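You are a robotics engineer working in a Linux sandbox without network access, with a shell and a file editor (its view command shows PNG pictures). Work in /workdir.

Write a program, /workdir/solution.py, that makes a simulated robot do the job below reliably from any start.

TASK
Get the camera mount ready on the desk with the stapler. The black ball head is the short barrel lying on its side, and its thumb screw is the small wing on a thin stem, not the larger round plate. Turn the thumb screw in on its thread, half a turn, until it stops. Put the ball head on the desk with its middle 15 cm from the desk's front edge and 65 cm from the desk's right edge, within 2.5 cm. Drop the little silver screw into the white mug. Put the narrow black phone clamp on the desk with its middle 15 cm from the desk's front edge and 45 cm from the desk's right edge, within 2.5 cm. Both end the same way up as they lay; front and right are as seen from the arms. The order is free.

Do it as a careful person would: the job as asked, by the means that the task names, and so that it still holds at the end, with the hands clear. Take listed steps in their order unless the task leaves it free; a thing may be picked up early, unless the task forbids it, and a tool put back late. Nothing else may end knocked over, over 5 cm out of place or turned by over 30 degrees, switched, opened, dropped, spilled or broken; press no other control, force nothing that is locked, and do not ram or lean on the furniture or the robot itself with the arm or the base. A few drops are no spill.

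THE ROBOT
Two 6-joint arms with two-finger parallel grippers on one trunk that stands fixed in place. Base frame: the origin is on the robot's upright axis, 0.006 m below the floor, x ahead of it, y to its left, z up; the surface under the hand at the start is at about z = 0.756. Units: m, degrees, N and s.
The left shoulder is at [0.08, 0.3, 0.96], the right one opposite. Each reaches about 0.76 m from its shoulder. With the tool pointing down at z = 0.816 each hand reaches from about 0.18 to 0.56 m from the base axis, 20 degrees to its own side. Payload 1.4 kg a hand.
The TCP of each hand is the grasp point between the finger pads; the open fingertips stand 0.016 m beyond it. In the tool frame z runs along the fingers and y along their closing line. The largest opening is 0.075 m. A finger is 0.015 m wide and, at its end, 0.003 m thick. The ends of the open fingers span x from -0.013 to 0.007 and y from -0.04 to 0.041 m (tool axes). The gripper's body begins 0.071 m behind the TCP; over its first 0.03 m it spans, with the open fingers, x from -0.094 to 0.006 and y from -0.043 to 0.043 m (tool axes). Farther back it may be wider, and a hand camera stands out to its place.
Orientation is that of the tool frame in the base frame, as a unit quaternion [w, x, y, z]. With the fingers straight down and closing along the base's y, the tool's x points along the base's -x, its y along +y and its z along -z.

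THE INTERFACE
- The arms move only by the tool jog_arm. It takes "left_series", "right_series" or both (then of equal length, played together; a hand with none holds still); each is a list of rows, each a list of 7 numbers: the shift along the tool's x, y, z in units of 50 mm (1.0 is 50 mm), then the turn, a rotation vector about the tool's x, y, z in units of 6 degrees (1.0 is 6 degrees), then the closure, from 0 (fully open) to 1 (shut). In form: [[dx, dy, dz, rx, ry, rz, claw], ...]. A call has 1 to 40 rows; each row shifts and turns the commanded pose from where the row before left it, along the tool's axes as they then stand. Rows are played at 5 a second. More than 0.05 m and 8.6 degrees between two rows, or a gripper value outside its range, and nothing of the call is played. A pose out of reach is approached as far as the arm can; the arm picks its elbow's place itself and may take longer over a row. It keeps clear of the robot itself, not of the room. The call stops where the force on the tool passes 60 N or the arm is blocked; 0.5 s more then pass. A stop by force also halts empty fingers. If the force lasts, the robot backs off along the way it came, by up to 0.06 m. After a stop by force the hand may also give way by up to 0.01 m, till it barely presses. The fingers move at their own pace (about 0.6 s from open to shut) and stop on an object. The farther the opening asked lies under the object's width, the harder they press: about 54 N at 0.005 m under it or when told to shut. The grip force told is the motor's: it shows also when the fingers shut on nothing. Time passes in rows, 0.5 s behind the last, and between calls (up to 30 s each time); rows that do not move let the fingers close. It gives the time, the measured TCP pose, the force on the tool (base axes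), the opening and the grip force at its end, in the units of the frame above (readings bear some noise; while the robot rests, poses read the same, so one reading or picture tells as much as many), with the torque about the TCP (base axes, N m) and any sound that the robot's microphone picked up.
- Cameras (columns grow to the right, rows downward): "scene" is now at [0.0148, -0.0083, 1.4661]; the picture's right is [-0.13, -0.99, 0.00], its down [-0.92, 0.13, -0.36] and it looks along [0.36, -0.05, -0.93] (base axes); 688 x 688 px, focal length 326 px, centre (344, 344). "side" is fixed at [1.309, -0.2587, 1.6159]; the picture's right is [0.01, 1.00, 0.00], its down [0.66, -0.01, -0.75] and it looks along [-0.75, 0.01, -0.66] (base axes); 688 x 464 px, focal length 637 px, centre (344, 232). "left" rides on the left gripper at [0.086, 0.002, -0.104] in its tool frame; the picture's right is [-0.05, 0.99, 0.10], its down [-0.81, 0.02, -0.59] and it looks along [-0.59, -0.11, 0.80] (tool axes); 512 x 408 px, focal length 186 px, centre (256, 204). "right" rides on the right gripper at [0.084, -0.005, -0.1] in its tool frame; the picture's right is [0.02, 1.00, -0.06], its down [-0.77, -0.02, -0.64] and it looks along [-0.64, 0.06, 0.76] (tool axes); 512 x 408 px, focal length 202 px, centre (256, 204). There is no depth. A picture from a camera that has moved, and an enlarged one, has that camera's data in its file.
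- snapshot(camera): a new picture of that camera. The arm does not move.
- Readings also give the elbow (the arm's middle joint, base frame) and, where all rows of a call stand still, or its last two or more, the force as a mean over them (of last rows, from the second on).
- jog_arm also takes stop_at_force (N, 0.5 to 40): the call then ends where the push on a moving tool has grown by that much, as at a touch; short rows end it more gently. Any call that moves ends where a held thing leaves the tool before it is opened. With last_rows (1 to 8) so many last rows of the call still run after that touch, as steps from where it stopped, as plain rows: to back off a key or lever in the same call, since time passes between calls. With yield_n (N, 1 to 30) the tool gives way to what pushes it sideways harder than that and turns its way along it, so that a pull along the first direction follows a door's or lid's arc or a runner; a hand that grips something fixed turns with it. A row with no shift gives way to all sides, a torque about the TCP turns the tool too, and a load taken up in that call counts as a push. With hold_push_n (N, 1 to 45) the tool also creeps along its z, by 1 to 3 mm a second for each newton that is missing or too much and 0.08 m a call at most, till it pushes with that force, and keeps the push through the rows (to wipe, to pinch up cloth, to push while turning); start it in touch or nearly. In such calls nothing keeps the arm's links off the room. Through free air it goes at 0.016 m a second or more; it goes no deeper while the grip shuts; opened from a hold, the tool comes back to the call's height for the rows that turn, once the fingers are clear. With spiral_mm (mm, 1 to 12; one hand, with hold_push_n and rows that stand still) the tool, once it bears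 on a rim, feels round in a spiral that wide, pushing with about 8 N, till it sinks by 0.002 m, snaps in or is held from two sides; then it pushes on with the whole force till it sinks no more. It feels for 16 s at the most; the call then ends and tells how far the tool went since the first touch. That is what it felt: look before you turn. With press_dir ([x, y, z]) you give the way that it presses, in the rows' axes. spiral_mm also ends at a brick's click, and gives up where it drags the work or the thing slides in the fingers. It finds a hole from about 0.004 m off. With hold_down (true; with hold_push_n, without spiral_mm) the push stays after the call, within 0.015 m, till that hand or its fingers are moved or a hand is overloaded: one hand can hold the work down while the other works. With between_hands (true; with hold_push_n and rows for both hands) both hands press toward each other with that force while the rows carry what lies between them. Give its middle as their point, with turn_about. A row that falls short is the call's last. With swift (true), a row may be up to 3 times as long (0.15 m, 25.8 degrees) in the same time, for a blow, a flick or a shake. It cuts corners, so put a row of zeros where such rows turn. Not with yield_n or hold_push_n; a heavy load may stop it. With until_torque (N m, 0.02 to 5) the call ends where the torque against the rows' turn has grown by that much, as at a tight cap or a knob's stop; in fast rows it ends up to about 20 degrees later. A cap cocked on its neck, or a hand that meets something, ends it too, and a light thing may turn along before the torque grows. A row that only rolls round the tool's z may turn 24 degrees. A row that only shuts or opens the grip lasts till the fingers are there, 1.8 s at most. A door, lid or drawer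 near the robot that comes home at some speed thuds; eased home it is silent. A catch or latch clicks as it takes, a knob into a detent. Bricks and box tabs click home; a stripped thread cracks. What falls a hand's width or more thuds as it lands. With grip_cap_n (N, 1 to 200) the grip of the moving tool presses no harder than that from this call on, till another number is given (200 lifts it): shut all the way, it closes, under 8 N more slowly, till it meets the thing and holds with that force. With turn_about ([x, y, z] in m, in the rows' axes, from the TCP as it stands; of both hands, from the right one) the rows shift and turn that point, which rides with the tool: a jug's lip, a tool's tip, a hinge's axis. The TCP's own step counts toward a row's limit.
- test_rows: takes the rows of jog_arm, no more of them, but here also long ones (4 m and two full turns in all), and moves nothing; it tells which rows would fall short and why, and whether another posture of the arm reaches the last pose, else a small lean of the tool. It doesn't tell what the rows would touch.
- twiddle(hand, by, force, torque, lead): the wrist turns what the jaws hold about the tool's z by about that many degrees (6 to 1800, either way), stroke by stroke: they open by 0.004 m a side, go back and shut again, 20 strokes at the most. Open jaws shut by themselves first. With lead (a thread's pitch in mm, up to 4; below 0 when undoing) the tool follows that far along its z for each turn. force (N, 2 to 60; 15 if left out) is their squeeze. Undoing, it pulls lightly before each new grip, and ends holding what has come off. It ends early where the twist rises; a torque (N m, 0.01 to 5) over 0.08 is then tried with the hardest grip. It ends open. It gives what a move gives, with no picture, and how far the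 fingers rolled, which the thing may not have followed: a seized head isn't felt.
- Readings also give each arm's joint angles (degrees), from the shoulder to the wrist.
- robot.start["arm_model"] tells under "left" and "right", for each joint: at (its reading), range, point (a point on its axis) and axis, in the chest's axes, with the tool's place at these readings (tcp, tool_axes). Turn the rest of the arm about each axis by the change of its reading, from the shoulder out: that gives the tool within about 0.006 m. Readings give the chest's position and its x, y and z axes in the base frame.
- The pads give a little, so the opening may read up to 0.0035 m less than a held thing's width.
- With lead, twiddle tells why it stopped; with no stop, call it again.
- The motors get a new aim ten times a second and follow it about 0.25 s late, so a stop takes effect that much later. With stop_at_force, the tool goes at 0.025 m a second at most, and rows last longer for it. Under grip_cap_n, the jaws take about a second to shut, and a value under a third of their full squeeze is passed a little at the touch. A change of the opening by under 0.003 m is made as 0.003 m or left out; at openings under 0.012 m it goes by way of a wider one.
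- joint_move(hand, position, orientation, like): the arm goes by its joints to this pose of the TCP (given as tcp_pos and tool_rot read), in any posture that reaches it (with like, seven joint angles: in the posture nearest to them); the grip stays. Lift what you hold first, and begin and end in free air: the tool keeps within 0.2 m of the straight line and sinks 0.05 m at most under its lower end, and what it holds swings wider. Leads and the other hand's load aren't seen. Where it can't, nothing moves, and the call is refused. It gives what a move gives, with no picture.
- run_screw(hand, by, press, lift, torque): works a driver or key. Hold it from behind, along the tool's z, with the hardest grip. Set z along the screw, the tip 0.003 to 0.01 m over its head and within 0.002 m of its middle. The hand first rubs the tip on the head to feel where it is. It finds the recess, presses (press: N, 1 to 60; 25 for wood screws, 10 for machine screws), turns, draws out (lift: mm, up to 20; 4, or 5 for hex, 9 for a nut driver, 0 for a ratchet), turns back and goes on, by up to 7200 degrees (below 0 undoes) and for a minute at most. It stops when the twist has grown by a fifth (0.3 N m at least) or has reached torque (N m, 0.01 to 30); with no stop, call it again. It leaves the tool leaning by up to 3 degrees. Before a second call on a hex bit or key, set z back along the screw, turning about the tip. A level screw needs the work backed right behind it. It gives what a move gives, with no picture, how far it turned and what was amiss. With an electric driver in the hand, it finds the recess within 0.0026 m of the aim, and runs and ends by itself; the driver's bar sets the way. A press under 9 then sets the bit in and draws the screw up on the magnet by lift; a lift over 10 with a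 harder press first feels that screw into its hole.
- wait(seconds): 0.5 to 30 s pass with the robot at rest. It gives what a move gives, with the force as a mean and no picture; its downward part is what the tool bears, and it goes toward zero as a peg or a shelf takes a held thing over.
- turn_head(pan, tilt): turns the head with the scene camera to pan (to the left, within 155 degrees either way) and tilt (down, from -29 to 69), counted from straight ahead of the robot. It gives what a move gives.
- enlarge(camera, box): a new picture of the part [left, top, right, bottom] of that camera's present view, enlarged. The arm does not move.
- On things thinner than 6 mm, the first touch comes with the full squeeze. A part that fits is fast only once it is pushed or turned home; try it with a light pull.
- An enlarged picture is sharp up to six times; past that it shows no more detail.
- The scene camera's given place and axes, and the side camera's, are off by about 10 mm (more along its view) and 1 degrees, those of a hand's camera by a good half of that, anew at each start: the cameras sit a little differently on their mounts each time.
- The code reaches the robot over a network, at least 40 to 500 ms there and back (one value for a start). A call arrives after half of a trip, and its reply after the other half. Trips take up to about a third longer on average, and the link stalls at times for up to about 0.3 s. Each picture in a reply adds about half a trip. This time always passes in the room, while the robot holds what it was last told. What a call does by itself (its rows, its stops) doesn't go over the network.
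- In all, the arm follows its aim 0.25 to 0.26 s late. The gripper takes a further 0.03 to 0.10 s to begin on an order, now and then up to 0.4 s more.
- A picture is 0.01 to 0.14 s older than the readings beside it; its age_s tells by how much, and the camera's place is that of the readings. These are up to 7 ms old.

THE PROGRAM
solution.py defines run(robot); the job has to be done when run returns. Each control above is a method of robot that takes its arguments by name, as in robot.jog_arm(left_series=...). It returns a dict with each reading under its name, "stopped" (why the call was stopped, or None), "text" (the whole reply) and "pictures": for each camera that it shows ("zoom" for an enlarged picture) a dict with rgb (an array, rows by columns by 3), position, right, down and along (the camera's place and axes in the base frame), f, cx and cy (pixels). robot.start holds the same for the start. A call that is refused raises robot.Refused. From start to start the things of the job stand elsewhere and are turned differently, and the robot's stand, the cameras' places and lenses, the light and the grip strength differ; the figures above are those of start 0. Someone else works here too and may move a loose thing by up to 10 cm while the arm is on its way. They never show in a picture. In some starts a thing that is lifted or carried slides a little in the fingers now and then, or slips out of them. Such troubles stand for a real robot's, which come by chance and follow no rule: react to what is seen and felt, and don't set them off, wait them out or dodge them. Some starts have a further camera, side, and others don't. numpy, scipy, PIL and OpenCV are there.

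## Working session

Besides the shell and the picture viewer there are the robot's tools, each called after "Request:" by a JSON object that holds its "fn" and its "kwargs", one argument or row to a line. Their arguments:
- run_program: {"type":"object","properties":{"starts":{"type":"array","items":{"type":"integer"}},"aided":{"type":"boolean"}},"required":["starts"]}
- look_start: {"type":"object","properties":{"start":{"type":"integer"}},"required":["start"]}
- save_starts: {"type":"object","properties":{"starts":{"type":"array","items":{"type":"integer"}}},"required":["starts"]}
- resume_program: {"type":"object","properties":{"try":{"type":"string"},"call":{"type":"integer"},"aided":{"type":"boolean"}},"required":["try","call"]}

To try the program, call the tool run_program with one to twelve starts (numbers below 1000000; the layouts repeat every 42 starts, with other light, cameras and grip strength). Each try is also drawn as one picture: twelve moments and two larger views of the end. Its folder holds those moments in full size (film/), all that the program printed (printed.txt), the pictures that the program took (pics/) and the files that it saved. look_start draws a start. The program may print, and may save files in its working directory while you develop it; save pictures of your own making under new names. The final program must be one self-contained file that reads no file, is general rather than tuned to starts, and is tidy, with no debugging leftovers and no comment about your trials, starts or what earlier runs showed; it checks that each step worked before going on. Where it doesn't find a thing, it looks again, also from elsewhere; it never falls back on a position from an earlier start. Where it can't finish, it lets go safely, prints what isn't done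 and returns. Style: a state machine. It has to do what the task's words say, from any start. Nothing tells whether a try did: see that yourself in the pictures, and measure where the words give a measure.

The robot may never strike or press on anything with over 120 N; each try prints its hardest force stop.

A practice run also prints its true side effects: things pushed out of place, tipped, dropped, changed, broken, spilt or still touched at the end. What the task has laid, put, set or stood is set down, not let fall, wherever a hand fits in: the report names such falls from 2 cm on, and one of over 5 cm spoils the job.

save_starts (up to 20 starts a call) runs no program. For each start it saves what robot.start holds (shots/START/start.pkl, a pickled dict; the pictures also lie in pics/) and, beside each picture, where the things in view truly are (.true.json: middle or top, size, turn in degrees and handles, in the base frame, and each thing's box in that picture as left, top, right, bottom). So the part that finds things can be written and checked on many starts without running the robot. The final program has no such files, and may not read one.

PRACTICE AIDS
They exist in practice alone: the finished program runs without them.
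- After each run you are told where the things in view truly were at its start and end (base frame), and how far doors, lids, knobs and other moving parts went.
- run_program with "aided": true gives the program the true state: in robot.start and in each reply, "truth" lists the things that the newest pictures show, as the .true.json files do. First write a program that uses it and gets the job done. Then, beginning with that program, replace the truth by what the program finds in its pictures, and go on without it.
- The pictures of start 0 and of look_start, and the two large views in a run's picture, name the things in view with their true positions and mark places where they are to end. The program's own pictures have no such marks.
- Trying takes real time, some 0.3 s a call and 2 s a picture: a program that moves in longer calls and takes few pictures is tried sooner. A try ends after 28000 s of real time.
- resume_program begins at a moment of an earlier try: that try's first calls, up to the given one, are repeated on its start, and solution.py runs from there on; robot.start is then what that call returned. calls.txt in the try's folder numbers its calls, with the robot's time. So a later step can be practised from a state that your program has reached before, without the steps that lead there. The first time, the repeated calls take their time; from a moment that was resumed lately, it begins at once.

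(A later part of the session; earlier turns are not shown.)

Request:
{"fn": "run_program", "kwargs": {
  "starts": [148,149,150,151,152,153,154,155,156,157]
}}

```text
start 148: the program ran to its end; ended at 330 s after 210 calls; force stops 0; side effects: none; picture: runs/024_start148/film.png
truly, at the start (base frame, m): camera ball head middle [0.546, 0.076, 0.777], turned -104.0 degrees; front right desk top [0.506, -0.109, 0.76], turned -92.0 degrees; furniture screw middle [0.46, -0.178, 0.766], turned -174.0 degrees; mug middle [0.621, -0.154, 0.806], turned -147.0 degrees; phone clamp middle [0.755, -0.238, 0.773], turned -163.0 degrees; stapler arm middle [0.663, 0.241, 0.802], turned to 0.0 degrees (shut 0.0, open 7.0); staple magazine middle [0.663, 0.244, 0.781], turned to -0.0 degrees (shut 0.0, open 6.0); stapler middle [0.663, 0.243, 0.773], turned -93.0 degrees; ball head camera plate middle [0.564, 0.051, 0.777], turned to -0.0 degrees (shut 0.0, open 120.0); clamp jaw middle [0.766, -0.274, 0.771], slid to -0.0 (shut 0.0, open 0.032); phone stand cradle middle [0.782, 0.127, 0.797], turned to 0.0 degrees (shut 0.0, open 50.0); phone stand middle [0.778, 0.125, 0.77], turned -86.0 degrees
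truly, at the end (base frame, m): camera ball head middle [0.372, -0.058, 0.777], turned -45.0 degrees; front right desk top [0.506, -0.109, 0.76], turned -92.0 degrees; mug middle [0.618, -0.154, 0.806], turned -145.0 degrees; phone clamp middle [0.363, -0.241, 0.773], turned 171.0 degrees
truly, parts that move: stapler arm turns from 0 (shut) to 7 (open) degrees: 0 at the start, 0 to 0 on the way, 0 at the end; staple magazine turns from 0 (shut) to 6 (open) degrees: -0 at the start, -0 to -0 on the way, -0 at the end; ball head camera plate turns from 0 (shut) to 120 (open) degrees: -0 at the start, -0 to 0.8 on the way, 0.8 at the end; clamp jaw slides from 0 (shut) to 32 (open) mm: -0 at the start, -0 to -0 on the way, -0 at the end; phone stand cradle turns from 0 (shut) to 50 (open) degrees: 0 at the start, 0 to 0 on the way, 0 at the end; ball head thumb screw turns from 0 (shut) to 180 (open) degrees: 0 at the start, 0 to 180 on the way, 180 at the end

start 149: the program ran to its end; ended at 291 s after 183 calls; force stops 0; side effects: none; picture: runs/024_start149/film.png
truly, at the start (base frame, m): camera ball head middle [0.453, 0.011, 0.765], turned -78.0 degrees; ball head thumb screw middle [0.45, 0.039, 0.765], turned to 0.0 degrees (shut 0.0, open 180.0); front right desk top [0.494, -0.156, 0.748], turned -91.0 degrees; furniture screw middle [0.294, -0.21, 0.754], turned -143.0 degrees; mug middle [0.567, -0.285, 0.799], turned -50.0 degrees; phone clamp middle [0.728, -0.391, 0.761], turned -35.0 degrees; stapler arm middle [0.658, 0.175, 0.79], turned to 0.0 degrees (shut 0.0, open 7.0); staple magazine middle [0.657, 0.177, 0.769], turned to -0.0 degrees (shut 0.0, open 6.0); stapler middle [0.657, 0.176, 0.761], turned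 -65.0 degrees; ball head camera plate middle [0.481, -0.003, 0.765], turned to -0.0 degrees (shut 0.0, open 120.0); clamp jaw middle [0.75, -0.36, 0.758], slid to -0.0 (shut 0.0, open 0.032); phone stand cradle middle [0.702, 0.056, 0.785], turned to 0.0 degrees (shut 0.0, open 50.0); phone stand middle [0.697, 0.053, 0.758], turned -80.0 degrees
truly, at the end (base frame, m): camera ball head middle [0.357, -0.105, 0.765], turned -61.0 degrees; ball head thumb screw middle [0.345, -0.08, 0.765], turned to 180.0 degrees (shut 0.0, open 180.0); front right desk top [0.494, -0.156, 0.748], turned -91.0 degrees; mug middle [0.567, -0.285, 0.799], turned -50.0 degrees; phone clamp middle [0.354, -0.31, 0.761], turned 18.0 degrees
truly, parts that move: ball head thumb screw turns from 0 (shut) to 180 (open) degrees: 0 at the start, 0 to 180 on the way, 180 at the end; stapler arm turns from 0 (shut) to 7 (open) degrees: 0 at the start, 0 to 0 on the way, 0 at the end; staple magazine turns from 0 (shut) to 6 (open) degrees: -0 at the start, -0 to -0 on the way, -0 at the end; ball head camera plate turns from 0 (shut) to 120 (open) degrees: -0 at the start, -0 to 0.6 on the way, 0.6 at the end; clamp jaw slides from 0 (shut) to 32 (open) mm: -0 at the start, -0 to -0 on the way, -0 at the end; phone stand cradle turns from 0 (shut) to 50 (open) degrees: 0 at the start, 0 to 0 on the way, 0 at the end

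start 150: the program ran to its end; ended at 324 s after 200 calls; force stops 0; side effects: none; picture: runs/024_start150/film.png
truly, at the start (base frame, m): camera ball head middle [0.369, -0.09, 0.759], turned -97.0 degrees; ball head thumb screw middle [0.375, -0.062, 0.759], turned to 0.0 degrees (shut 0.0, open 180.0); front right desk top [0.47, -0.076, 0.742], turned -87.0 degrees; furniture screw middle [0.338, -0.198, 0.747], turned 20.0 degrees; mug middle [0.499, -0.143, 0.791], turned 17.0 degrees; phone clamp middle [0.697, -0.174, 0.755], turned 28.0 degrees; ball head camera plate middle [0.39, -0.112, 0.759], turned to -0.0 degrees (shut 0.0, open 120.0); stapler arm middle [0.544, 0.237, 0.784], turned to 0.0 degrees (shut 0.0, open 7.0); staple magazine middle [0.544, 0.24, 0.763], turned to -0.0 degrees (shut 0.0, open 6.0); stapler middle [0.544, 0.239, 0.755], turned -85.0 degrees; phone stand cradle middle [0.646, 0.154, 0.779], turned to 0.0 degrees (shut 0.0, open 50.0)
truly, at the end (base frame, m): camera ball head middle [0.329, -0.035, 0.759], turned -46.0 degrees; ball head thumb screw middle [0.312, -0.013, 0.759], turned to 180.0 degrees (shut 0.0, open 180.0); front right desk top [0.47, -0.076, 0.742], turned -87.0 degrees; mug middle [0.499, -0.143, 0.791], turned 17.0 degrees; phone clamp middle [0.349, -0.242, 0.755], turned 59.0 degrees
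truly, parts that move: ball head thumb screw turns from 0 (shut) to 180 (open) degrees: 0 at the start, 0 to 180 on the way, 180 at the end; ball head camera plate turns from 0 (shut) to 120 (open) degrees: -0 at the start, -0 to 0.8 on the way, 0.8 at the end; stapler arm turns from 0 (shut) to 7 (open) degrees: 0 at the start, 0 to 0 on the way, 0 at the end; staple magazine turns from 0 (shut) to 6 (open) degrees: -0 at the start, -0 to -0 on the way, -0 at the end; phone stand cradle turns from 0 (shut) to 50 (open) degrees: 0 at the start, 0 to 0 on the way, 0 at the end; clamp jaw slides from 0 (shut) to 32 (open) mm: -0 at the start, -0 to -0 on the way, -0 at the end

start 151: the program ran to its end; ended at 348 s after 185 calls; force stops 0; side effects: none; picture: runs/024_start151/film.png
truly, at the start (base frame, m): camera ball head middle [0.567, -0.114, 0.77], turned -83.0 degrees; front right desk top [0.509, -0.172, 0.753], turned -93.0 degrees; furniture screw middle [0.344, -0.287, 0.759], turned -130.0 degrees; mug middle [0.487, -0.414, 0.798], turned 175.0 degrees; phone clamp middle [0.697, -0.268, 0.766], turned 111.0 degrees; ball head camera plate middle [0.593, -0.13, 0.77], turned to -0.0 degrees (shut 0.0, open 120.0); clamp jaw middle [0.661, -0.282, 0.763], slid to -0.0 (shut 0.0, open 0.032)
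truly, at the end (base frame, m): camera ball head middle [0.373, -0.118, 0.77], turned -61.0 degrees; front right desk top [0.509, -0.172, 0.753], turned -93.0 degrees; furniture screw middle [0.498, -0.411, 0.764], turned -128.0 degrees; mug middle [0.487, -0.414, 0.798], turned 175.0 degrees; phone clamp middle [0.37, -0.329, 0.766], turned 48.0 degrees; clamp jaw middle [0.342, -0.303, 0.763], slid to -0.0 (shut 0.0, open 0.032)
truly, parts that move: ball head camera plate turns from 0 (shut) to 120 (open) degrees: -0 at the start, -0 to 0.7 on the way, 0.7 at the end; clamp jaw slides from 0 (shut) to 32 (open) mm: -0 at the start, -0 to -0 on the way, -0 at the end; ball head thumb screw turns from 0 (shut) to 180 (open) degrees: 0 at the start, 0 to 180 on the way, 180 at the end; stapler arm turns from 0 (shut) to 7 (open) degrees: 0 at the start, 0 to 0 on the way, 0 at the end; staple magazine turns from 0 (shut) to 6 (open) degrees: -0 at the start, -0 to -0 on the way, -0 at the end; phone stand cradle turns from 0 (shut) to 50 (open) degrees: 0 at the start, 0 to 0 on the way, 0 at the end

start 152: the program ran to its end; ended at 383 s after 232 calls; force stops 0; side effects: none; picture: runs/024_start152/film.png
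truly, at the start (base frame, m): camera ball head middle [0.476, 0.009, 0.763], turned -78.0 degrees; ball head thumb screw middle [0.473, 0.037, 0.763], turned to 0.0 degrees (shut 0.0, open 180.0); front right desk top [0.502, -0.116, 0.745], turned -94.0 degrees; mug middle [0.499, -0.278, 0.79], turned 121.0 degrees; phone clamp middle [0.676, -0.503, 0.759], turned -126.0 degrees; ball head camera plate middle [0.503, -0.006, 0.763], turned to -0.0 degrees (shut 0.0, open 120.0)
truly, at the end (base frame, m): camera ball head middle [0.362, -0.064, 0.763], turned -45.0 degrees; ball head thumb screw middle [0.344, -0.042, 0.763], turned to 180.0 degrees (shut 0.0, open 180.0); front right desk top [0.502, -0.116, 0.745], turned -94.0 degrees; mug middle [0.499, -0.278, 0.79], turned 121.0 degrees; phone clamp middle [0.345, -0.27, 0.759], turned -45.0 degrees
truly, parts that move: ball head thumb screw turns from 0 (shut) to 180 (open) degrees: 0 at the start, 0 to 180 on the way, 180 at the end; ball head camera plate turns from 0 (shut) to 120 (open) degrees: -0 at the start, -0 to 0.2 on the way, 0.2 at the end; stapler arm turns from 0 (shut) to 7 (open) degrees: 0 at the start, 0 to 0 on the way, 0 at the end; phone stand cradle turns from 0 (shut) to 50 (open) degrees: 0 at the start, 0 to 0 on the way, 0 at the end; clamp jaw slides from 0 (shut) to 32 (open) mm: -0 at the start, -0 to -0 on the way, -0 at the end; staple magazine turns from 0 (shut) to 6 (open) degrees: -0 at the start, -0 to -0 on the way, -0 at the end
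Trouble in take_screw: the fingers did not close on the screw.

start 153: the program ran to its end; ended at 343 s after 211 calls; force stops 0; side effects: none; picture: runs/024_start153/film.png
truly, at the start (base frame, m): camera ball head middle [0.391, 0.059, 0.77], turned -94.0 degrees; ball head thumb screw middle [0.395, 0.087, 0.77], turned to 0.0 degrees (shut 0.0, open 180.0); front right desk top [0.474, -0.019, 0.753], turned -84.0 degrees; furniture screw middle [0.259, -0.332, 0.759], turned -180.0 degrees; mug middle [0.549, -0.295, 0.799], turned 63.0 degrees; phone clamp middle [0.757, -0.323, 0.766], turned -161.0 degrees; ball head camera plate middle [0.413, 0.038, 0.77], turned to -0.0 degrees (shut 0.0, open 120.0); stapler arm middle [0.668, 0.159, 0.795], turned to 0.0 degrees (shut 0.0, open 7.0); staple magazine middle [0.665, 0.161, 0.774], turned to -0.0 degrees (shut 0.0, open 6.0); stapler middle [0.666, 0.16, 0.766], turned -32.0 degrees; clamp jaw middle [0.769, -0.359, 0.764], slid to -0.0 (shut 0.0, open 0.032); phone stand cradle middle [0.732, 0.069, 0.79], turned to 0.0 degrees (shut 0.0, open 50.0); phone stand middle [0.728, 0.066, 0.763], turned -73.0 degrees
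truly, at the end (base frame, m): camera ball head middle [0.337, 0.015, 0.77], turned -46.0 degrees; ball head thumb screw middle [0.319, 0.037, 0.77], turned to 180.0 degrees (shut 0.0, open 180.0); front right desk top [0.474, -0.019, 0.753], turned -84.0 degrees; furniture screw middle [0.549, -0.317, 0.764], turned -129.0 degrees; mug middle [0.549, -0.295, 0.799], turned 63.0 degrees; phone clamp middle [0.344, -0.181, 0.766], turned -136.0 degrees
truly, parts that move: ball head thumb screw turns from 0 (shut) to 180 (open) degrees: 0 at the start, 0 to 180 on the way, 180 at the end; ball head camera plate turns from 0 (shut) to 120 (open) degrees: -0 at the start, -0 to 0.4 on the way, 0.4 at the end; stapler arm turns from 0 (shut) to 7 (open) degrees: 0 at the start, 0 to 0 on the way, 0 at the end; staple magazine turns from 0 (shut) to 6 (open) degrees: -0 at the start, -0 to -0 on the way, -0 at the end; clamp jaw slides from 0 (shut) to 32 (open) mm: -0 at the start, -0 to -0 on the way, -0 at the end; phone stand cradle turns from 0 (shut) to 50 (open) degrees: 0 at the start, 0 to 0 on the way, 0 at the end
Trouble in take_to_goal: the right camera does not show the thing where it was.

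start 154: the program ran to its end; ended at 414 s after 224 calls; force stops 0; side effects: none; picture: runs/024_start154/film.png
truly, at the start (base frame, m): camera ball head middle [0.435, -0.092, 0.763], turned -94.0 degrees; ball head thumb screw middle [0.44, -0.064, 0.763], turned to 0.0 degrees (shut 0.0, open 180.0); front right desk top [0.476, -0.116, 0.745], turned -96.0 degrees; mug middle [0.547, -0.234, 0.795], turned -8.0 degrees; phone clamp middle [0.548, -0.429, 0.758], turned 124.0 degrees; ball head camera plate middle [0.458, -0.113, 0.763], turned to -0.0 degrees (shut 0.0, open 120.0); clamp jaw middle [0.516, -0.45, 0.756], slid to -0.0 (shut 0.0, open 0.032)
truly, at the end (base frame, m): camera ball head middle [0.348, -0.054, 0.763], turned -45.0 degrees; ball head thumb screw middle [0.33, -0.032, 0.763], turned to 180.0 degrees (shut 0.0, open 180.0); front right desk top [0.476, -0.116, 0.745], turned -96.0 degrees; mug middle [0.547, -0.234, 0.795], turned -8.0 degrees; phone clamp middle [0.334, -0.247, 0.758], turned 135.0 degrees
truly, parts that move: ball head thumb screw turns from 0 (shut) to 180 (open) degrees: 0 at the start, 0 to 180 on the way, 180 at the end; ball head camera plate turns from 0 (shut) to 120 (open) degrees: -0 at the start, -0 to 0.7 on the way, 0.7 at the end; clamp jaw slides from 0 (shut) to 32 (open) mm: -0 at the start, -0 to -0 on the way, -0 at the end; stapler arm turns from 0 (shut) to 7 (open) degrees: 0 at the start, 0 to 0 on the way, 0 at the end; phone stand cradle turns from 0 (shut) to 50 (open) degrees: 0 at the start, 0 to 0 on the way, 0 at the end; staple magazine turns from 0 (shut) to 6 (open) degrees: -0 at the start, -0 to -0 on the way, -0 at the end
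Trouble in take_to_goal: the right camera does not show the thing where it was.

start 155: the program ran to its end; ended at 332 s after 195 calls; force stops 0; side effects: none; picture: runs/024_start155/film.png
truly, at the start (base frame, m): camera ball head middle [0.462, -0.071, 0.777], turned -71.0 degrees; ball head thumb screw middle [0.455, -0.044, 0.777], turned to 0.0 degrees (shut 0.0, open 180.0); front right desk top [0.454, -0.122, 0.759], turned -88.0 degrees; furniture screw middle [0.263, -0.33, 0.765], turned -47.0 degrees; mug middle [0.43, -0.389, 0.808], turned 84.0 degrees; phone clamp middle [0.572, -0.32, 0.773], turned -7.0 degrees; clamp jaw middle [0.576, -0.282, 0.77], slid to -0.0 (shut 0.0, open 0.032); ball head camera plate middle [0.49, -0.082, 0.777], turned to -0.0 degrees (shut 0.0, open 120.0); stapler arm middle [0.619, 0.074, 0.802], turned to 0.0 degrees (shut 0.0, open 7.0); staple magazine middle [0.619, 0.077, 0.78], turned to -0.0 degrees (shut 0.0, open 6.0); stapler middle [0.619, 0.076, 0.772], turned -107.0 degrees; phone stand cradle middle [0.714, 0.015, 0.796], turned to 0.0 degrees (shut 0.0, open 50.0); phone stand middle [0.71, 0.012, 0.77], turned -76.0 degrees
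truly, at the end (base frame, m): camera ball head middle [0.315, -0.075, 0.777], turned -30.0 degrees; ball head thumb screw middle [0.292, -0.059, 0.777], turned to 180.0 degrees (shut 0.0, open 180.0); front right desk top [0.454, -0.122, 0.759], turned -88.0 degrees; mug middle [0.43, -0.389, 0.808], turned 84.0 degrees; phone clamp middle [0.311, -0.29, 0.773], turned -45.0 degrees
truly, parts that move: ball head thumb screw turns from 0 (shut) to 180 (open) degrees: 0 at the start, 0 to 180 on the way, 180 at the end; clamp jaw slides from 0 (shut) to 32 (open) mm: -0 at the start, -0 to -0 on the way, -0 at the end; ball head camera plate turns from 0 (shut) to 120 (open) degrees: -0 at the start, -0 to 39.1 on the way, 17.8 at the end; stapler arm turns from 0 (shut) to 7 (open) degrees: 0 at the start, 0 to 0 on the way, 0 at the end; staple magazine turns from 0 (shut) to 6 (open) degrees: -0 at the start, -0 to -0 on the way, -0 at the end; phone stand cradle turns from 0 (shut) to 50 (open) degrees: 0 at the start, 0 to 0 on the way, 0 at the end
Trouble in take_ball_head: the right camera does not show the thing where it was.

start 156: the program ran to its end; ended at 454 s after 221 calls; force stops 0; side effects: none; picture: runs/024_start156/film.png
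truly, at the start (base frame, m): camera ball head middle [0.414, -0.186, 0.758], turned -90.0 degrees; ball head thumb screw middle [0.417, -0.158, 0.758], turned to 0.0 degrees (shut 0.0, open 180.0); front right desk top [0.436, -0.1, 0.741], turned -94.0 degrees; furniture screw middle [0.324, -0.137, 0.747], turned -149.0 degrees; mug middle [0.525, -0.397, 0.789], turned 125.0 degrees; phone clamp middle [0.651, -0.457, 0.754], turned 66.0 degrees; ball head camera plate middle [0.438, -0.206, 0.758], turned to -0.0 degrees (shut 0.0, open 120.0)
truly, at the end (base frame, m): camera ball head middle [0.302, -0.039, 0.758], turned -31.0 degrees; ball head thumb screw middle [0.279, -0.022, 0.758], turned to 180.0 degrees (shut 0.0, open 180.0); front right desk top [0.436, -0.1, 0.741], turned -94.0 degrees; furniture screw middle [0.537, -0.397, 0.752], turned -70.0 degrees; mug middle [0.525, -0.397, 0.789], turned 125.0 degrees; phone clamp middle [0.296, -0.248, 0.754], turned 50.0 degrees
truly, parts that move: ball head thumb screw turns from 0 (shut) to 180 (open) degrees: 0 at the start, 0 to 180 on the way, 180 at the end; ball head camera plate turns from 0 (shut) to 120 (open) degrees: -0 at the start, -0 to 1 on the way, 1 at the end; stapler arm turns from 0 (shut) to 7 (open) degrees: 0 at the start, 0 to 0 on the way, 0 at the end; staple magazine turns from 0 (shut) to 6 (open) degrees: -0 at the start, -0 to -0 on the way, -0 at the end; phone stand cradle turns from 0 (shut) to 50 (open) degrees: 0 at the start, 0 to 0 on the way, 0 at the end; clamp jaw slides from 0 (shut) to 32 (open) mm: -0 at the start, -0 to -0 on the way, -0 at the end
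Trouble in take_to_goal: the fingers did not close on the clamp.

start 157: the program ran to its end; ended at 474 s after 262 calls; force stops 0; side effects: none; picture: runs/024_start157/film.png
truly, at the start (base frame, m): camera ball head middle [0.508, -0.072, 0.77], turned -77.0 degrees; ball head thumb screw middle [0.504, -0.044, 0.77], turned to 0.0 degrees (shut 0.0, open 180.0); front right desk top [0.498, -0.078, 0.753], turned -92.0 degrees; mug middle [0.465, -0.19, 0.802], turned -79.0 degrees; phone clamp middle [0.654, -0.389, 0.766], turned 80.0 degrees; clamp jaw middle [0.617, -0.382, 0.764], slid to -0.0 (shut 0.0, open 0.032); ball head camera plate middle [0.535, -0.086, 0.77], turned to 0.0 degrees (shut 0.0, open 120.0); stapler arm middle [0.742, 0.123, 0.795], turned to 0.0 degrees (shut 0.0, open 7.0); staple magazine middle [0.739, 0.124, 0.774], turned to -0.0 degrees (shut 0.0, open 6.0); stapler middle [0.74, 0.124, 0.766], turned -29.0 degrees
truly, at the end (base frame, m): camera ball head middle [0.362, -0.024, 0.77], turned -46.0 degrees; ball head thumb screw middle [0.344, -0.002, 0.77], turned to 180.0 degrees (shut 0.0, open 180.0); front right desk top [0.498, -0.078, 0.753], turned -92.0 degrees; mug middle [0.465, -0.19, 0.802], turned -79.0 degrees; phone clamp middle [0.359, -0.217, 0.766], turned 131.0 degrees
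truly, parts that move: ball head thumb screw turns from 0 (shut) to 180 (open) degrees: 0 at the start, 0 to 180 on the way, 180 at the end; clamp jaw slides from 0 (shut) to 32 (open) mm: -0 at the start, -0 to -0 on the way, -0 at the end; ball head camera plate turns from 0 (shut) to 120 (open) degrees: 0 at the start, 0 to 2.1 on the way, 2.1 at the end; stapler arm turns from 0 (shut) to 7 (open) degrees: 0 at the start, 0 to 0 on the way, 0 at the end; staple magazine turns from 0 (shut) to 6 (open) degrees: -0 at the start, -0 to -0 on the way, -0 at the end; phone stand cradle turns from 0 (shut) to 50 (open) degrees: 0 at the start, 0 to 0 on the way, 0 at the end
Trouble in take_ball_head: stopped in row 1 (left hand): the held thing left the tool.
```

```bash
cd /workdir && md5sum solution.py && cat dev/score.py && python dev/score.py <<'EOF'
148 .506 -.109 -92 .372 -.058 .363 -.241 171
149 .494 -.156 -91 .357 -.105 .354 -.31 18
150 .47 -.076 -87 .329 -.035 .349 -.242 59
151 .509 -.172 -93 .373 -.118 .37 -.329 48
152 .502 -.116 -94 .362 -.064 .345 -.27 -45
153 .474 -.019 -84 .337 .015 .344 -.181 -136
154 .476 -.116 -96 .348 -.054 .334 -.247 135
155 .454 -.122 -88 .315 -.075 .311 -.29 -45
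156 .436 -.1 -94 .302 -.039 .296 -.248 50
157 .498 -.078 -92 .362 -.024 .359 -.217 131
EOF
```

```text
a8f9e6d8f864264d5eac1ef6055bcc9f  solution.py
import sys, numpy as np
# rows: start deskx desky deskyaw  bx by  cx cy cyaw
for l in sys.stdin:
    if not l.strip(): continue
    s,dx,dy,yaw,bx,by,cx,cy,cyaw=map(float,l.split())
    a=np.radians(yaw+90); R=np.array([[np.cos(a),-np.sin(a)],[np.sin(a),np.cos(a)]])
    gb=np.array([dx,dy])+R@[-.14,.05]; gc=np.array([dx,dy])+R@[-.14,-.15]
    c=np.array([cx,cy]); w=c+.0078*np.array([np.cos(np.radians(cyaw+90)),np.sin(np.radians(cyaw+90))])
    print(int(s),"ball %.0f"%(1000*np.linalg.norm(gb-[bx,by])),np.round(1000*R.T@([bx,by]-gb)),"clamp body %.0f whole %.0f"%(1000*np.linalg.norm(gc-c),1000*np.linalg.norm(gc-w)),np.round(1000*R.T@(w-gc)))
148 ball 6 [ 4. -4.] clamp body 13 whole 5 [1. 5.]
149 ball 3 [ 2. -1.] clamp body 7 whole 1 [0. 1.]
150 ball 2 [ 1. -2.] clamp body 14 whole 6 [ 4. -5.]
151 ball 3 [ 1. -3.] clamp body 17 whole 10 [ 3. -9.]
152 ball 9 [-3. -8.] clamp body 16 whole 9 [-1. -9.]
153 ball 8 [ 7. -2.] clamp body 7 whole 4 [-1. -4.]
154 ball 6 [ 6. -2.] clamp body 13 whole 8 [ 8. -1.]
155 ball 3 [3. 2.] clamp body 16 whole 8 [-3. -8.]
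156 ball 3 [2. 2.] clamp body 13 whole 5 [ 4. -3.]
157 ball 2 [ 2. -1.] clamp body 9 whole 1 [0. 1.]
```

Request:
{"fn": "run_program", "kwargs": {
  "starts": [158,159,160,161,162,163,164,165,166,167]
}}

```text
start 158: the program ran to its end; ended at 471 s after 265 calls; force stops 0; side effects: none; picture: runs/025_start158/film.png
truly, at the start (base frame, m): camera ball head middle [0.588, -0.047, 0.761], turned -98.0 degrees; front right desk top [0.509, -0.136, 0.744], turned -97.0 degrees; furniture screw middle [0.248, -0.247, 0.749], turned -146.0 degrees; mug middle [0.609, -0.277, 0.793], turned -148.0 degrees; phone clamp middle [0.717, -0.274, 0.757], turned -165.0 degrees
truly, at the end (base frame, m): camera ball head middle [0.383, -0.075, 0.761], turned -62.0 degrees; front right desk top [0.509, -0.136, 0.744], turned -97.0 degrees; mug middle [0.609, -0.277, 0.793], turned -148.0 degrees; phone clamp middle [0.354, -0.253, 0.757], turned 180.0 degrees
truly, parts that move: ball head thumb screw turns from 0 (shut) to 180 (open) degrees: 0 at the start, 0 to 180 on the way, 180 at the end; ball head camera plate turns from 0 (shut) to 120 (open) degrees: -0 at the start, -0 to 0.7 on the way, 0.6 at the end; stapler arm turns from 0 (shut) to 7 (open) degrees: 0 at the start, 0 to 0 on the way, 0 at the end; phone stand cradle turns from 0 (shut) to 50 (open) degrees: 0 at the start, 0 to 0 on the way, 0 at the end; clamp jaw slides from 0 (shut) to 32 (open) mm: -0 at the start, -0 to -0 on the way, -0 at the end; staple magazine turns from 0 (shut) to 6 (open) degrees: -0 at the start, -0 to -0 on the way, -0 at the end
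Trouble in take_to_goal: the right camera does not show the thing where it was.

start 159: the program ran to its end; ended at 339 s after 209 calls; force stops 0; side effects: none; picture: runs/025_start159/film.png
truly, at the start (base frame, m): camera ball head middle [0.351, -0.014, 0.769], turned -99.0 degrees; ball head thumb screw middle [0.358, 0.014, 0.769], turned to 0.0 degrees (shut 0.0, open 180.0); front right desk top [0.446, -0.152, 0.752], turned -91.0 degrees; mug middle [0.408, -0.423, 0.801], turned -126.0 degrees; phone clamp middle [0.688, -0.336, 0.765], turned -123.0 degrees; ball head camera plate middle [0.372, -0.037, 0.769], turned to -0.0 degrees (shut 0.0, open 120.0); clamp jaw middle [0.72, -0.357, 0.763], slid to -0.0 (shut 0.0, open 0.032); stapler arm middle [0.616, 0.038, 0.794], turned to 0.0 degrees (shut 0.0, open 7.0); staple magazine middle [0.618, 0.04, 0.773], turned to -0.0 degrees (shut 0.0, open 6.0); stapler middle [0.617, 0.039, 0.765], turned -125.0 degrees; phone stand cradle middle [0.717, 0.01, 0.789], turned to 0.0 degrees (shut 0.0, open 50.0)
truly, at the end (base frame, m): camera ball head middle [0.309, -0.099, 0.769], turned -31.0 degrees; ball head thumb screw middle [0.286, -0.082, 0.769], turned to 180.0 degrees (shut 0.0, open 180.0); front right desk top [0.446, -0.152, 0.752], turned -91.0 degrees; mug middle [0.408, -0.423, 0.801], turned -126.0 degrees; phone clamp middle [0.3, -0.3, 0.765], turned -149.0 degrees; clamp jaw middle [0.32, -0.332, 0.763], slid to -0.0 (shut 0.0, open 0.032)
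truly, parts that move: ball head thumb screw turns from 0 (shut) to 180 (open) degrees: 0 at the start, 0 to 180 on the way, 180 at the end; ball head camera plate turns from 0 (shut) to 120 (open) degrees: -0 at the start, -0 to 0.9 on the way, 0.9 at the end; clamp jaw slides from 0 (shut) to 32 (open) mm: -0 at the start, -0 to -0 on the way, -0 at the end; stapler arm turns from 0 (shut) to 7 (open) degrees: 0 at the start, 0 to 0 on the way, 0 at the end; staple magazine turns from 0 (shut) to 6 (open) degrees: -0 at the start, -0 to -0 on the way, -0 at the end; phone stand cradle turns from 0 (shut) to 50 (open) degrees: 0 at the start, 0 to 0 on the way, 0 at the end

start 160: the program ran to its end; ended at 1053 s after 570 calls; force stops 0; side effects: none; picture: runs/025_start160/film.png
truly, at the start (base frame, m): camera ball head middle [0.589, 0.19, 0.76], turned -106.0 degrees; ball head thumb screw middle [0.599, 0.216, 0.76], turned to 0.0 degrees (shut 0.0, open 180.0); front right desk top [0.491, -0.029, 0.743], turned -87.0 degrees; furniture screw middle [0.467, -0.107, 0.749], turned -83.0 degrees; mug middle [0.673, -0.051, 0.793], turned -88.0 degrees; phone clamp middle [0.929, -0.14, 0.756], turned -86.0 degrees
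truly, at the end (base frame, m): camera ball head middle [0.351, 0.011, 0.76], turned -46.0 degrees; ball head thumb screw middle [0.333, 0.033, 0.76], turned to 180.0 degrees (shut 0.0, open 180.0); front right desk top [0.491, -0.029, 0.743], turned -87.0 degrees; mug middle [0.672, -0.051, 0.793], turned -87.0 degrees; phone clamp middle [0.929, -0.14, 0.756], turned -86.0 degrees
truly, parts that move: ball head thumb screw turns from 0 (shut) to 180 (open) degrees: 0 at the start, 0 to 180 on the way, 180 at the end; ball head camera plate turns from 0 (shut) to 120 (open) degrees: -0 at the start, -0 to 0.6 on the way, 0.5 at the end; clamp jaw slides from 0 (shut) to 32 (open) mm: -0 at the start, -0 to -0 on the way, -0 at the end; stapler arm turns from 0 (shut) to 7 (open) degrees: 0 at the start, 0 to 0 on the way, 0 at the end; phone stand cradle turns from 0 (shut) to 50 (open) degrees: 0 at the start, 0 to 0 on the way, 0 at the end
Trouble in find_mug_again: the mug cannot be made out.
Trouble in find_mug_again: the mug cannot be made out.
Trouble in find_mug_again: the mug cannot be made out.
Trouble in take_ball_head: the left camera does not show the thing where it was.
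Trouble in take_ball_head: stopped in row 6 (right hand): the held thing left the tool.
Trouble in look_around: the clamp cannot be found within reach.
Trouble in find_mug_again: the mug cannot be made out.
Trouble in find_mug_again: the mug cannot be made out.
Trouble in look_around: the clamp cannot be found within reach.
Not done: the phone clamp is not in its place.

start 161: the program ran to its end; ended at 315 s after 205 calls; force stops 0; side effects: none; picture: runs/025_start161/film.png
truly, at the start (base frame, m): camera ball head middle [0.492, 0.017, 0.76], turned -95.0 degrees; ball head thumb screw middle [0.496, 0.045, 0.76], turned to 0.0 degrees (shut 0.0, open 180.0); front right desk top [0.444, -0.103, 0.743], turned -95.0 degrees; mug middle [0.563, -0.35, 0.793], turned -44.0 degrees; phone clamp middle [0.589, -0.225, 0.756], turned -135.0 degrees; ball head camera plate middle [0.513, -0.005, 0.76], turned to -0.0 degrees (shut 0.0, open 120.0); stapler arm middle [0.615, 0.094, 0.785], turned to 0.0 degrees (shut 0.0, open 7.0)
truly, at the end (base frame, m): camera ball head middle [0.314, -0.044, 0.76], turned -30.0 degrees; ball head thumb screw middle [0.291, -0.028, 0.76], turned to 180.0 degrees (shut 0.0, open 180.0); front right desk top [0.444, -0.103, 0.743], turned -95.0 degrees; mug middle [0.563, -0.35, 0.793], turned -44.0 degrees; phone clamp middle [0.286, -0.255, 0.756], turned -15.0 degrees
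truly, parts that move: ball head thumb screw turns from 0 (shut) to 180 (open) degrees: 0 at the start, 0 to 180 on the way, 180 at the end; ball head camera plate turns from 0 (shut) to 120 (open) degrees: -0 at the start, -0 to 0.3 on the way, 0.3 at the end; stapler arm turns from 0 (shut) to 7 (open) degrees: 0 at the start, 0 to 0 on the way, 0 at the end; staple magazine turns from 0 (shut) to 6 (open) degrees: -0 at the start, -0 to -0 on the way, -0 at the end; phone stand cradle turns from 0 (shut) to 50 (open) degrees: 0 at the start, 0 to 0 on the way, 0 at the end; clamp jaw slides from 0 (shut) to 32 (open) mm: -0 at the start, -0 to -0 on the way, -0 at the end

start 162: the program ran to its end; ended at 497 s after 296 calls; force stops 0; side effects: none; picture: runs/025_start162/film.png
truly, at the start (base frame, m): camera ball head middle [0.331, 0.365, 0.767], turned -64.0 degrees; ball head thumb screw middle [0.321, 0.391, 0.767], turned to 0.0 degrees (shut 0.0, open 180.0); front right desk top [0.387, 0.236, 0.749], turned -48.0 degrees; furniture screw middle [0.358, 0.004, 0.756], turned 131.0 degrees; mug middle [0.514, 0.078, 0.8], turned 54.0 degrees; phone clamp middle [0.649, 0.203, 0.763], turned -172.0 degrees; ball head camera plate middle [0.36, 0.358, 0.767], turned to -0.0 degrees (shut 0.0, open 120.0); stapler arm middle [0.322, 0.515, 0.792], turned to 0.0 degrees (shut 0.0, open 7.0); staple magazine middle [0.32, 0.517, 0.771], turned to -0.0 degrees (shut 0.0, open 6.0); phone stand cradle middle [0.421, 0.537, 0.786], turned to 0.0 degrees (shut 0.0, open 50.0); stapler middle [0.321, 0.516, 0.762], turned -38.0 degrees; phone stand middle [0.42, 0.532, 0.76], turned -35.0 degrees; clamp jaw middle [0.654, 0.166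, 0.76], slid to -0.0 (shut 0.0, open 0.032)
truly, at the end (base frame, m): camera ball head middle [0.251, 0.174, 0.767], turned 29.0 degrees; ball head thumb screw middle [0.226, 0.162, 0.767], turned to 180.0 degrees (shut 0.0, open 180.0); front right desk top [0.387, 0.236, 0.749], turned -48.0 degrees; mug middle [0.514, 0.078, 0.8], turned 54.0 degrees; phone clamp middle [0.394, 0.031, 0.763], turned 135.0 degrees; stapler arm middle [0.322, 0.515, 0.792], turned to 0.0 degrees (shut 0.0, open 7.0); staple magazine middle [0.32, 0.517, 0.771], turned to -0.0 degrees (shut 0.0, open 6.0); stapler middle [0.321, 0.516, 0.762], turned -38.0 degrees; phone stand cradle middle [0.421, 0.537, 0.786], turned to 0.0 degrees (shut 0.0, open 50.0); phone stand middle [0.42, 0.532, 0.76], turned -35.0 degrees
truly, parts that move: ball head thumb screw turns from 0 (shut) to 180 (open) degrees: 0 at the start, 0 to 180 on the way, 180 at the end; ball head camera plate turns from 0 (shut) to 120 (open) degrees: -0 at the start, -0 to 9.3 on the way, 5.9 at the end; stapler arm turns from 0 (shut) to 7 (open) degrees: 0 at the start, 0 to 0 on the way, 0 at the end; staple magazine turns from 0 (shut) to 6 (open) degrees: -0 at the start, -0 to -0 on the way, -0 at the end; phone stand cradle turns from 0 (shut) to 50 (open) degrees: 0 at the start, 0 to 0 on the way, 0 at the end; clamp jaw slides from 0 (shut) to 32 (open) mm: -0 at the start, -0 to -0 on the way, -0 at the end

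start 163: the program ran to its end; ended at 373 s after 201 calls; force stops 0; side effects: none; picture: runs/025_start163/film.png
truly, at the start (base frame, m): camera ball head middle [0.306, 0.053, 0.768], turned -102.0 degrees; ball head thumb screw middle [0.315, 0.08, 0.769], turned to 0.0 degrees (shut 0.0, open 180.0); front right desk top [0.447, -0.109, 0.751], turned -91.0 degrees; furniture screw middle [0.291, -0.332, 0.757], turned -119.0 degrees; mug middle [0.406, -0.074, 0.8], turned 62.0 degrees; phone clamp middle [0.592, -0.207, 0.764], turned -119.0 degrees; clamp jaw middle [0.625, -0.225, 0.762], slid to -0.0 (shut 0.0, open 0.032); stapler arm middle [0.635, 0.196, 0.793], turned to 0.0 degrees (shut 0.0, open 7.0); staple magazine middle [0.634, 0.198, 0.772], turned to -0.0 degrees (shut 0.0, open 6.0); stapler middle [0.634, 0.197, 0.764], turned -56.0 degrees; ball head camera plate middle [0.325, 0.029, 0.768], turned to -0.0 degrees (shut 0.0, open 120.0); phone stand cradle middle [0.669, 0.086, 0.788], turned to 0.0 degrees (shut 0.0, open 50.0); phone stand middle [0.665, 0.083, 0.761], turned -85.0 degrees
truly, at the end (base frame, m): camera ball head middle [0.299, -0.06, 0.769], turned -31.0 degrees; ball head thumb screw middle [0.277, -0.043, 0.769], turned to 180.0 degrees (shut 0.0, open 180.0); front right desk top [0.447, -0.109, 0.751], turned -91.0 degrees; mug middle [0.406, -0.074, 0.8], turned 62.0 degrees; phone clamp middle [0.29, -0.265, 0.764], turned -45.0 degrees
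truly, parts that move: ball head thumb screw turns from 0 (shut) to 180 (open) degrees: 0 at the start, 0 to 180 on the way, 180 at the end; clamp jaw slides from 0 (shut) to 32 (open) mm: -0 at the start, -0 to 0.4 on the way, -0 at the end; stapler arm turns from 0 (shut) to 7 (open) degrees: 0 at the start, 0 to 0 on the way, 0 at the end; staple magazine turns from 0 (shut) to 6 (open) degrees: -0 at the start, -0 to -0 on the way, -0 at the end; ball head camera plate turns from 0 (shut) to 120 (open) degrees: -0 at the start, -0 to 1.5 on the way, 1 at the end; phone stand cradle turns from 0 (shut) to 50 (open) degrees: 0 at the start, 0 to 0 on the way, 0 at the end
Trouble in take_ball_head: the left camera does not show the thing where it was.

start 164: the program ran to its end; ended at 344 s after 195 calls; force stops 0; side effects: none; picture: runs/025_start164/film.png
truly, at the start (base frame, m): camera ball head middle [0.551, 0.032, 0.774], turned -104.0 degrees; ball head thumb screw middle [0.56, 0.058, 0.774], turned to 0.0 degrees (shut 0.0, open 180.0); front right desk top [0.506, -0.049, 0.757], turned -90.0 degrees; furniture screw middle [0.365, -0.064, 0.763], turned 76.0 degrees; mug middle [0.575, -0.156, 0.806], turned -46.0 degrees; phone clamp middle [0.717, -0.221, 0.77], turned -170.0 degrees; stapler arm middle [0.608, 0.21, 0.799], turned to 0.0 degrees (shut 0.0, open 7.0); stapler middle [0.607, 0.211, 0.77], turned -37.0 degrees; clamp jaw middle [0.724, -0.259, 0.768], slid to -0.0 (shut 0.0, open 0.032); ball head camera plate middle [0.569, 0.007, 0.774], turned to -0.0 degrees (shut 0.0, open 120.0); phone stand cradle middle [0.718, 0.156, 0.794], turned to 0.0 degrees (shut 0.0, open 50.0); phone stand middle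 [0.714, 0.153, 0.767], turned -81.0 degrees
truly, at the end (base frame, m): camera ball head middle [0.366, -0.008, 0.774], turned -46.0 degrees; ball head thumb screw middle [0.349, 0.013, 0.774], turned to 180.0 degrees (shut 0.0, open 180.0); front right desk top [0.506, -0.049, 0.757], turned -90.0 degrees; mug middle [0.575, -0.156, 0.806], turned -46.0 degrees; phone clamp middle [0.361, -0.195, 0.77], turned -165.0 degrees
truly, parts that move: ball head thumb screw turns from 0 (shut) to 180 (open) degrees: 0 at the start, 0 to 180 on the way, 180 at the end; stapler arm turns from 0 (shut) to 7 (open) degrees: 0 at the start, 0 to 0 on the way, 0 at the end; clamp jaw slides from 0 (shut) to 32 (open) mm: -0 at the start, -0 to -0 on the way, -0 at the end; ball head camera plate turns from 0 (shut) to 120 (open) degrees: -0 at the start, -0 to 0.2 on the way, 0.2 at the end; phone stand cradle turns from 0 (shut) to 50 (open) degrees: 0 at the start, 0 to 0 on the way, 0 at the end; staple magazine turns from 0 (shut) to 6 (open) degrees: -0 at the start, -0 to -0 on the way, -0 at the end

start 165: the program ran to its end; ended at 368 s after 218 calls; force stops 0; side effects: none; picture: runs/025_start165/film.png
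truly, at the start (base frame, m): camera ball head middle [0.281, 0.054, 0.76], turned -85.0 degrees; ball head thumb screw middle [0.281, 0.082, 0.76], turned to 0.0 degrees (shut 0.0, open 180.0); front right desk top [0.47, -0.084, 0.742], turned -90.0 degrees; furniture screw middle [0.318, -0.292, 0.748], turned 47.0 degrees; mug middle [0.476, -0.151, 0.793], turned -168.0 degrees; phone clamp middle [0.634, -0.211, 0.756], turned 75.0 degrees; ball head camera plate middle [0.306, 0.037, 0.76], turned to -0.0 degrees (shut 0.0, open 120.0); stapler arm middle [0.567, 0.129, 0.785], turned to 0.0 degrees (shut 0.0, open 7.0); staple magazine middle [0.568, 0.132, 0.764], turned to -0.0 degrees (shut 0.0, open 6.0); stapler middle [0.568, 0.13, 0.756], turned -123.0 degrees; clamp jaw middle [0.597, -0.201, 0.753], slid to -0.0 (shut 0.0, open 0.032)
truly, at the end (base frame, m): camera ball head middle [0.331, -0.039, 0.76], turned -46.0 degrees; ball head thumb screw middle [0.314, -0.017, 0.76], turned to 180.0 degrees (shut 0.0, open 180.0); front right desk top [0.47, -0.084, 0.742], turned -90.0 degrees; mug middle [0.476, -0.151, 0.793], turned -168.0 degrees; phone clamp middle [0.334, -0.241, 0.756], turned 60.0 degrees
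truly, parts that move: ball head thumb screw turns from 0 (shut) to 180 (open) degrees: 0 at the start, 0 to 180 on the way, 180 at the end; ball head camera plate turns from 0 (shut) to 120 (open) degrees: -0 at the start, -0 to 1.4 on the way, 1.2 at the end; stapler arm turns from 0 (shut) to 7 (open) degrees: 0 at the start, 0 to 0 on the way, 0 at the end; staple magazine turns from 0 (shut) to 6 (open) degrees: -0 at the start, -0 to -0 on the way, -0 at the end; clamp jaw slides from 0 (shut) to 32 (open) mm: -0 at the start, -0 to -0 on the way, -0 at the end; phone stand cradle turns from 0 (shut) to 50 (open) degrees: 0 at the start, 0 to 0 on the way, 0 at the end

start 166: the program ran to its end; ended at 316 s after 198 calls; force stops 0; side effects: none; picture: runs/025_start166/film.png
truly, at the start (base frame, m): camera ball head middle [0.477, 0.113, 0.77], turned -108.0 degrees; ball head thumb screw middle [0.488, 0.139, 0.77], turned to 0.0 degrees (shut 0.0, open 180.0); front right desk top [0.533, -0.072, 0.753], turned -91.0 degrees; furniture screw middle [0.355, -0.214, 0.759], turned -136.0 degrees; mug middle [0.543, -0.083, 0.804], turned 45.0 degrees; phone clamp middle [0.665, -0.249, 0.766], turned -34.0 degrees; ball head camera plate middle [0.494, 0.087, 0.77], turned to -0.0 degrees (shut 0.0, open 120.0); stapler arm middle [0.634, 0.17, 0.795], turned to 0.0 degrees (shut 0.0, open 7.0); staple magazine middle [0.635, 0.173, 0.774], turned to -0.0 degrees (shut 0.0, open 6.0); stapler middle [0.634, 0.172, 0.766], turned -107.0 degrees; clamp jaw middle [0.686, -0.217, 0.764], slid to -0.0 (shut 0.0, open 0.032); phone stand cradle middle [0.753, 0.133, 0.79], turned to 0.0 degrees (shut 0.0, open 50.0); phone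 stand middle [0.749, 0.13, 0.763], turned -77.0 degrees
truly, at the end (base frame, m): camera ball head middle [0.394, -0.031, 0.77], turned -46.0 degrees; ball head thumb screw middle [0.376, -0.009, 0.77], turned to 180.0 degrees (shut 0.0, open 180.0); front right desk top [0.533, -0.072, 0.753], turned -91.0 degrees; furniture screw middle [0.552, -0.107, 0.765], turned -168.0 degrees; mug middle [0.543, -0.083, 0.804], turned 45.0 degrees; phone clamp middle [0.388, -0.236, 0.766], turned 14.0 degrees
truly, parts that move: ball head thumb screw turns from 0 (shut) to 180 (open) degrees: 0 at the start, 0 to 180 on the way, 180 at the end; ball head camera plate turns from 0 (shut) to 120 (open) degrees: -0 at the start, -0 to 0.8 on the way, 0.8 at the end; stapler arm turns from 0 (shut) to 7 (open) degrees: 0 at the start, 0 to 0 on the way, 0 at the end; staple magazine turns from 0 (shut) to 6 (open) degrees: -0 at the start, -0 to -0 on the way, -0 at the end; clamp jaw slides from 0 (shut) to 32 (open) mm: -0 at the start, -0 to -0 on the way, -0 at the end; phone stand cradle turns from 0 (shut) to 50 (open) degrees: 0 at the start, 0 to 0 on the way, 0 at the end

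start 167: the program ran to its end; ended at 322 s after 191 calls; force stops 0; side effects: none; picture: runs/025_start167/film.png
truly, at the start (base frame, m): camera ball head middle [0.596, -0.053, 0.773], turned -109.0 degrees; ball head thumb screw middle [0.608, -0.028, 0.773], turned to 0.0 degrees (shut 0.0, open 180.0); front right desk top [0.495, -0.11, 0.755], turned -97.0 degrees; furniture screw middle [0.335, -0.195, 0.761], turned 166.0 degrees; mug middle [0.652, -0.188, 0.801], turned 99.0 degrees; phone clamp middle [0.573, -0.443, 0.769], turned 145.0 degrees; clamp jaw middle [0.552, -0.474, 0.766], slid to -0.0 (shut 0.0, open 0.032); ball head camera plate middle [0.612, -0.08, 0.773], turned to -0.0 degrees (shut 0.0, open 120.0); stapler arm middle [0.763, 0.114, 0.798], turned to 0.0 degrees (shut 0.0, open 7.0); staple magazine middle [0.762, 0.117, 0.777], turned to -0.0 degrees (shut 0.0, open 6.0); stapler middle [0.763, 0.116, 0.768], turned -63.0 degrees
truly, at the end (base frame, m): camera ball head middle [0.364, -0.048, 0.773], turned -45.0 degrees; ball head thumb screw middle [0.346, -0.026, 0.773], turned to 180.0 degrees (shut 0.0, open 180.0); front right desk top [0.495, -0.11, 0.755], turned -97.0 degrees; mug middle [0.65, -0.188, 0.801], turned 99.0 degrees; phone clamp middle [0.337, -0.232, 0.769], turned -164.0 degrees
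truly, parts that move: ball head thumb screw turns from 0 (shut) to 180 (open) degrees: 0 at the start, 0 to 180 on the way, 180 at the end; clamp jaw slides from 0 (shut) to 32 (open) mm: -0 at the start, -0 to -0 on the way, -0 at the end; ball head camera plate turns from 0 (shut) to 120 (open) degrees: -0 at the start, -0 to 1 on the way, 0.9 at the end; stapler arm turns from 0 (shut) to 7 (open) degrees: 0 at the start, 0 to 0 on the way, 0 at the end; staple magazine turns from 0 (shut) to 6 (open) degrees: -0 at the start, -0 to -0 on the way, -0 at the end; phone stand cradle turns from 0 (shut) to 50 (open) degrees: 0 at the start, 0 to 0 on the way, 0 at the end
```

```bash
cd /workdir && python dev/score.py <<'EOF'
158 .509 -.136 -97 .383 -.075 .354 -.253 180
159 .446 -.152 -91 .309 -.099 .3 -.3 -149
160 .491 -.029 -87 .351 .011 .929 -.14 -86
161 .444 -.103 -95 .314 -.044 .286 -.255 -15
162 .387 .236 -48 .251 .174 .394 .031 135
163 .447 -.109 -91 .299 -.06 .29 -.265 -45
164 .506 -.049 -90 .366 -.008 .361 -.195 -165
165 .47 -.084 -90 .331 -.039 .334 -.241 60
166 .533 -.072 -91 .394 -.031 .388 -.236 14
167 .495 -.11 -97 .364 -.048 .337 -.232 -164
EOF
ls runs/025_start158 runs/025_start158/film; ls runs/025_start158/pics | tail -30
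```

```text
158 ball 9 [ 8. -5.] clamp body 15 whole 7 [1. 7.]
159 ball 2 [2. 1.] clamp body 3 whole 7 [ 1. -7.]
160 ball 4 [ 2. -3.] clamp body 572 whole 580 [579.  16.]
161 ball 6 [ 5. -3.] clamp body 16 whole 8 [-3. -8.]
162 ball 6 [-3. -5.] clamp body 11 whole 7 [ 0. -7.]
163 ball 10 [-9. -4.] clamp body 17 whole 9 [-9. -3.]
164 ball 9 [ 0. -9.] clamp body 6 whole 5 [-3. -4.]
165 ball 5 [ 1. -5.] clamp body 8 whole 4 [-3. -3.]
166 ball 11 [  0. -11.] clamp body 17 whole 10 [-4. -9.]
167 ball 5 [ 2. -4.] clamp body 10 whole 3 [1. 2.]
runs/025_start158:
calls.txt
film
film.png
pics
printed.txt
solution.py

runs/025_start158/film:
00_0s.png
01_14s.png
02_45s.png
03_72s.png
04_86s.png
05_112s.png
06_163s.png
07_203s.png
08_253s.png
09_315s.png
10_423s.png
11_471s.png
231_zoom.json
231_zoom.png
243_zoom.json
243_zoom.png
247_zoom.json
247_zoom.png
263_scene.json
263_scene.png
264_zoom.json
264_zoom.png
265_zoom.json
265_zoom.png
266_zoom.json
266_zoom.png
269_zoom.json
269_zoom.png
271_zoom.json
271_zoom.png
286_zoom.json
286_zoom.png
289_zoom.json
289_zoom.png
300_scene.json
300_scene.png
301_zoom.json
301_zoom.png
302_zoom.json
302_zoom.png
303_zoom.json
303_zoom.png
```

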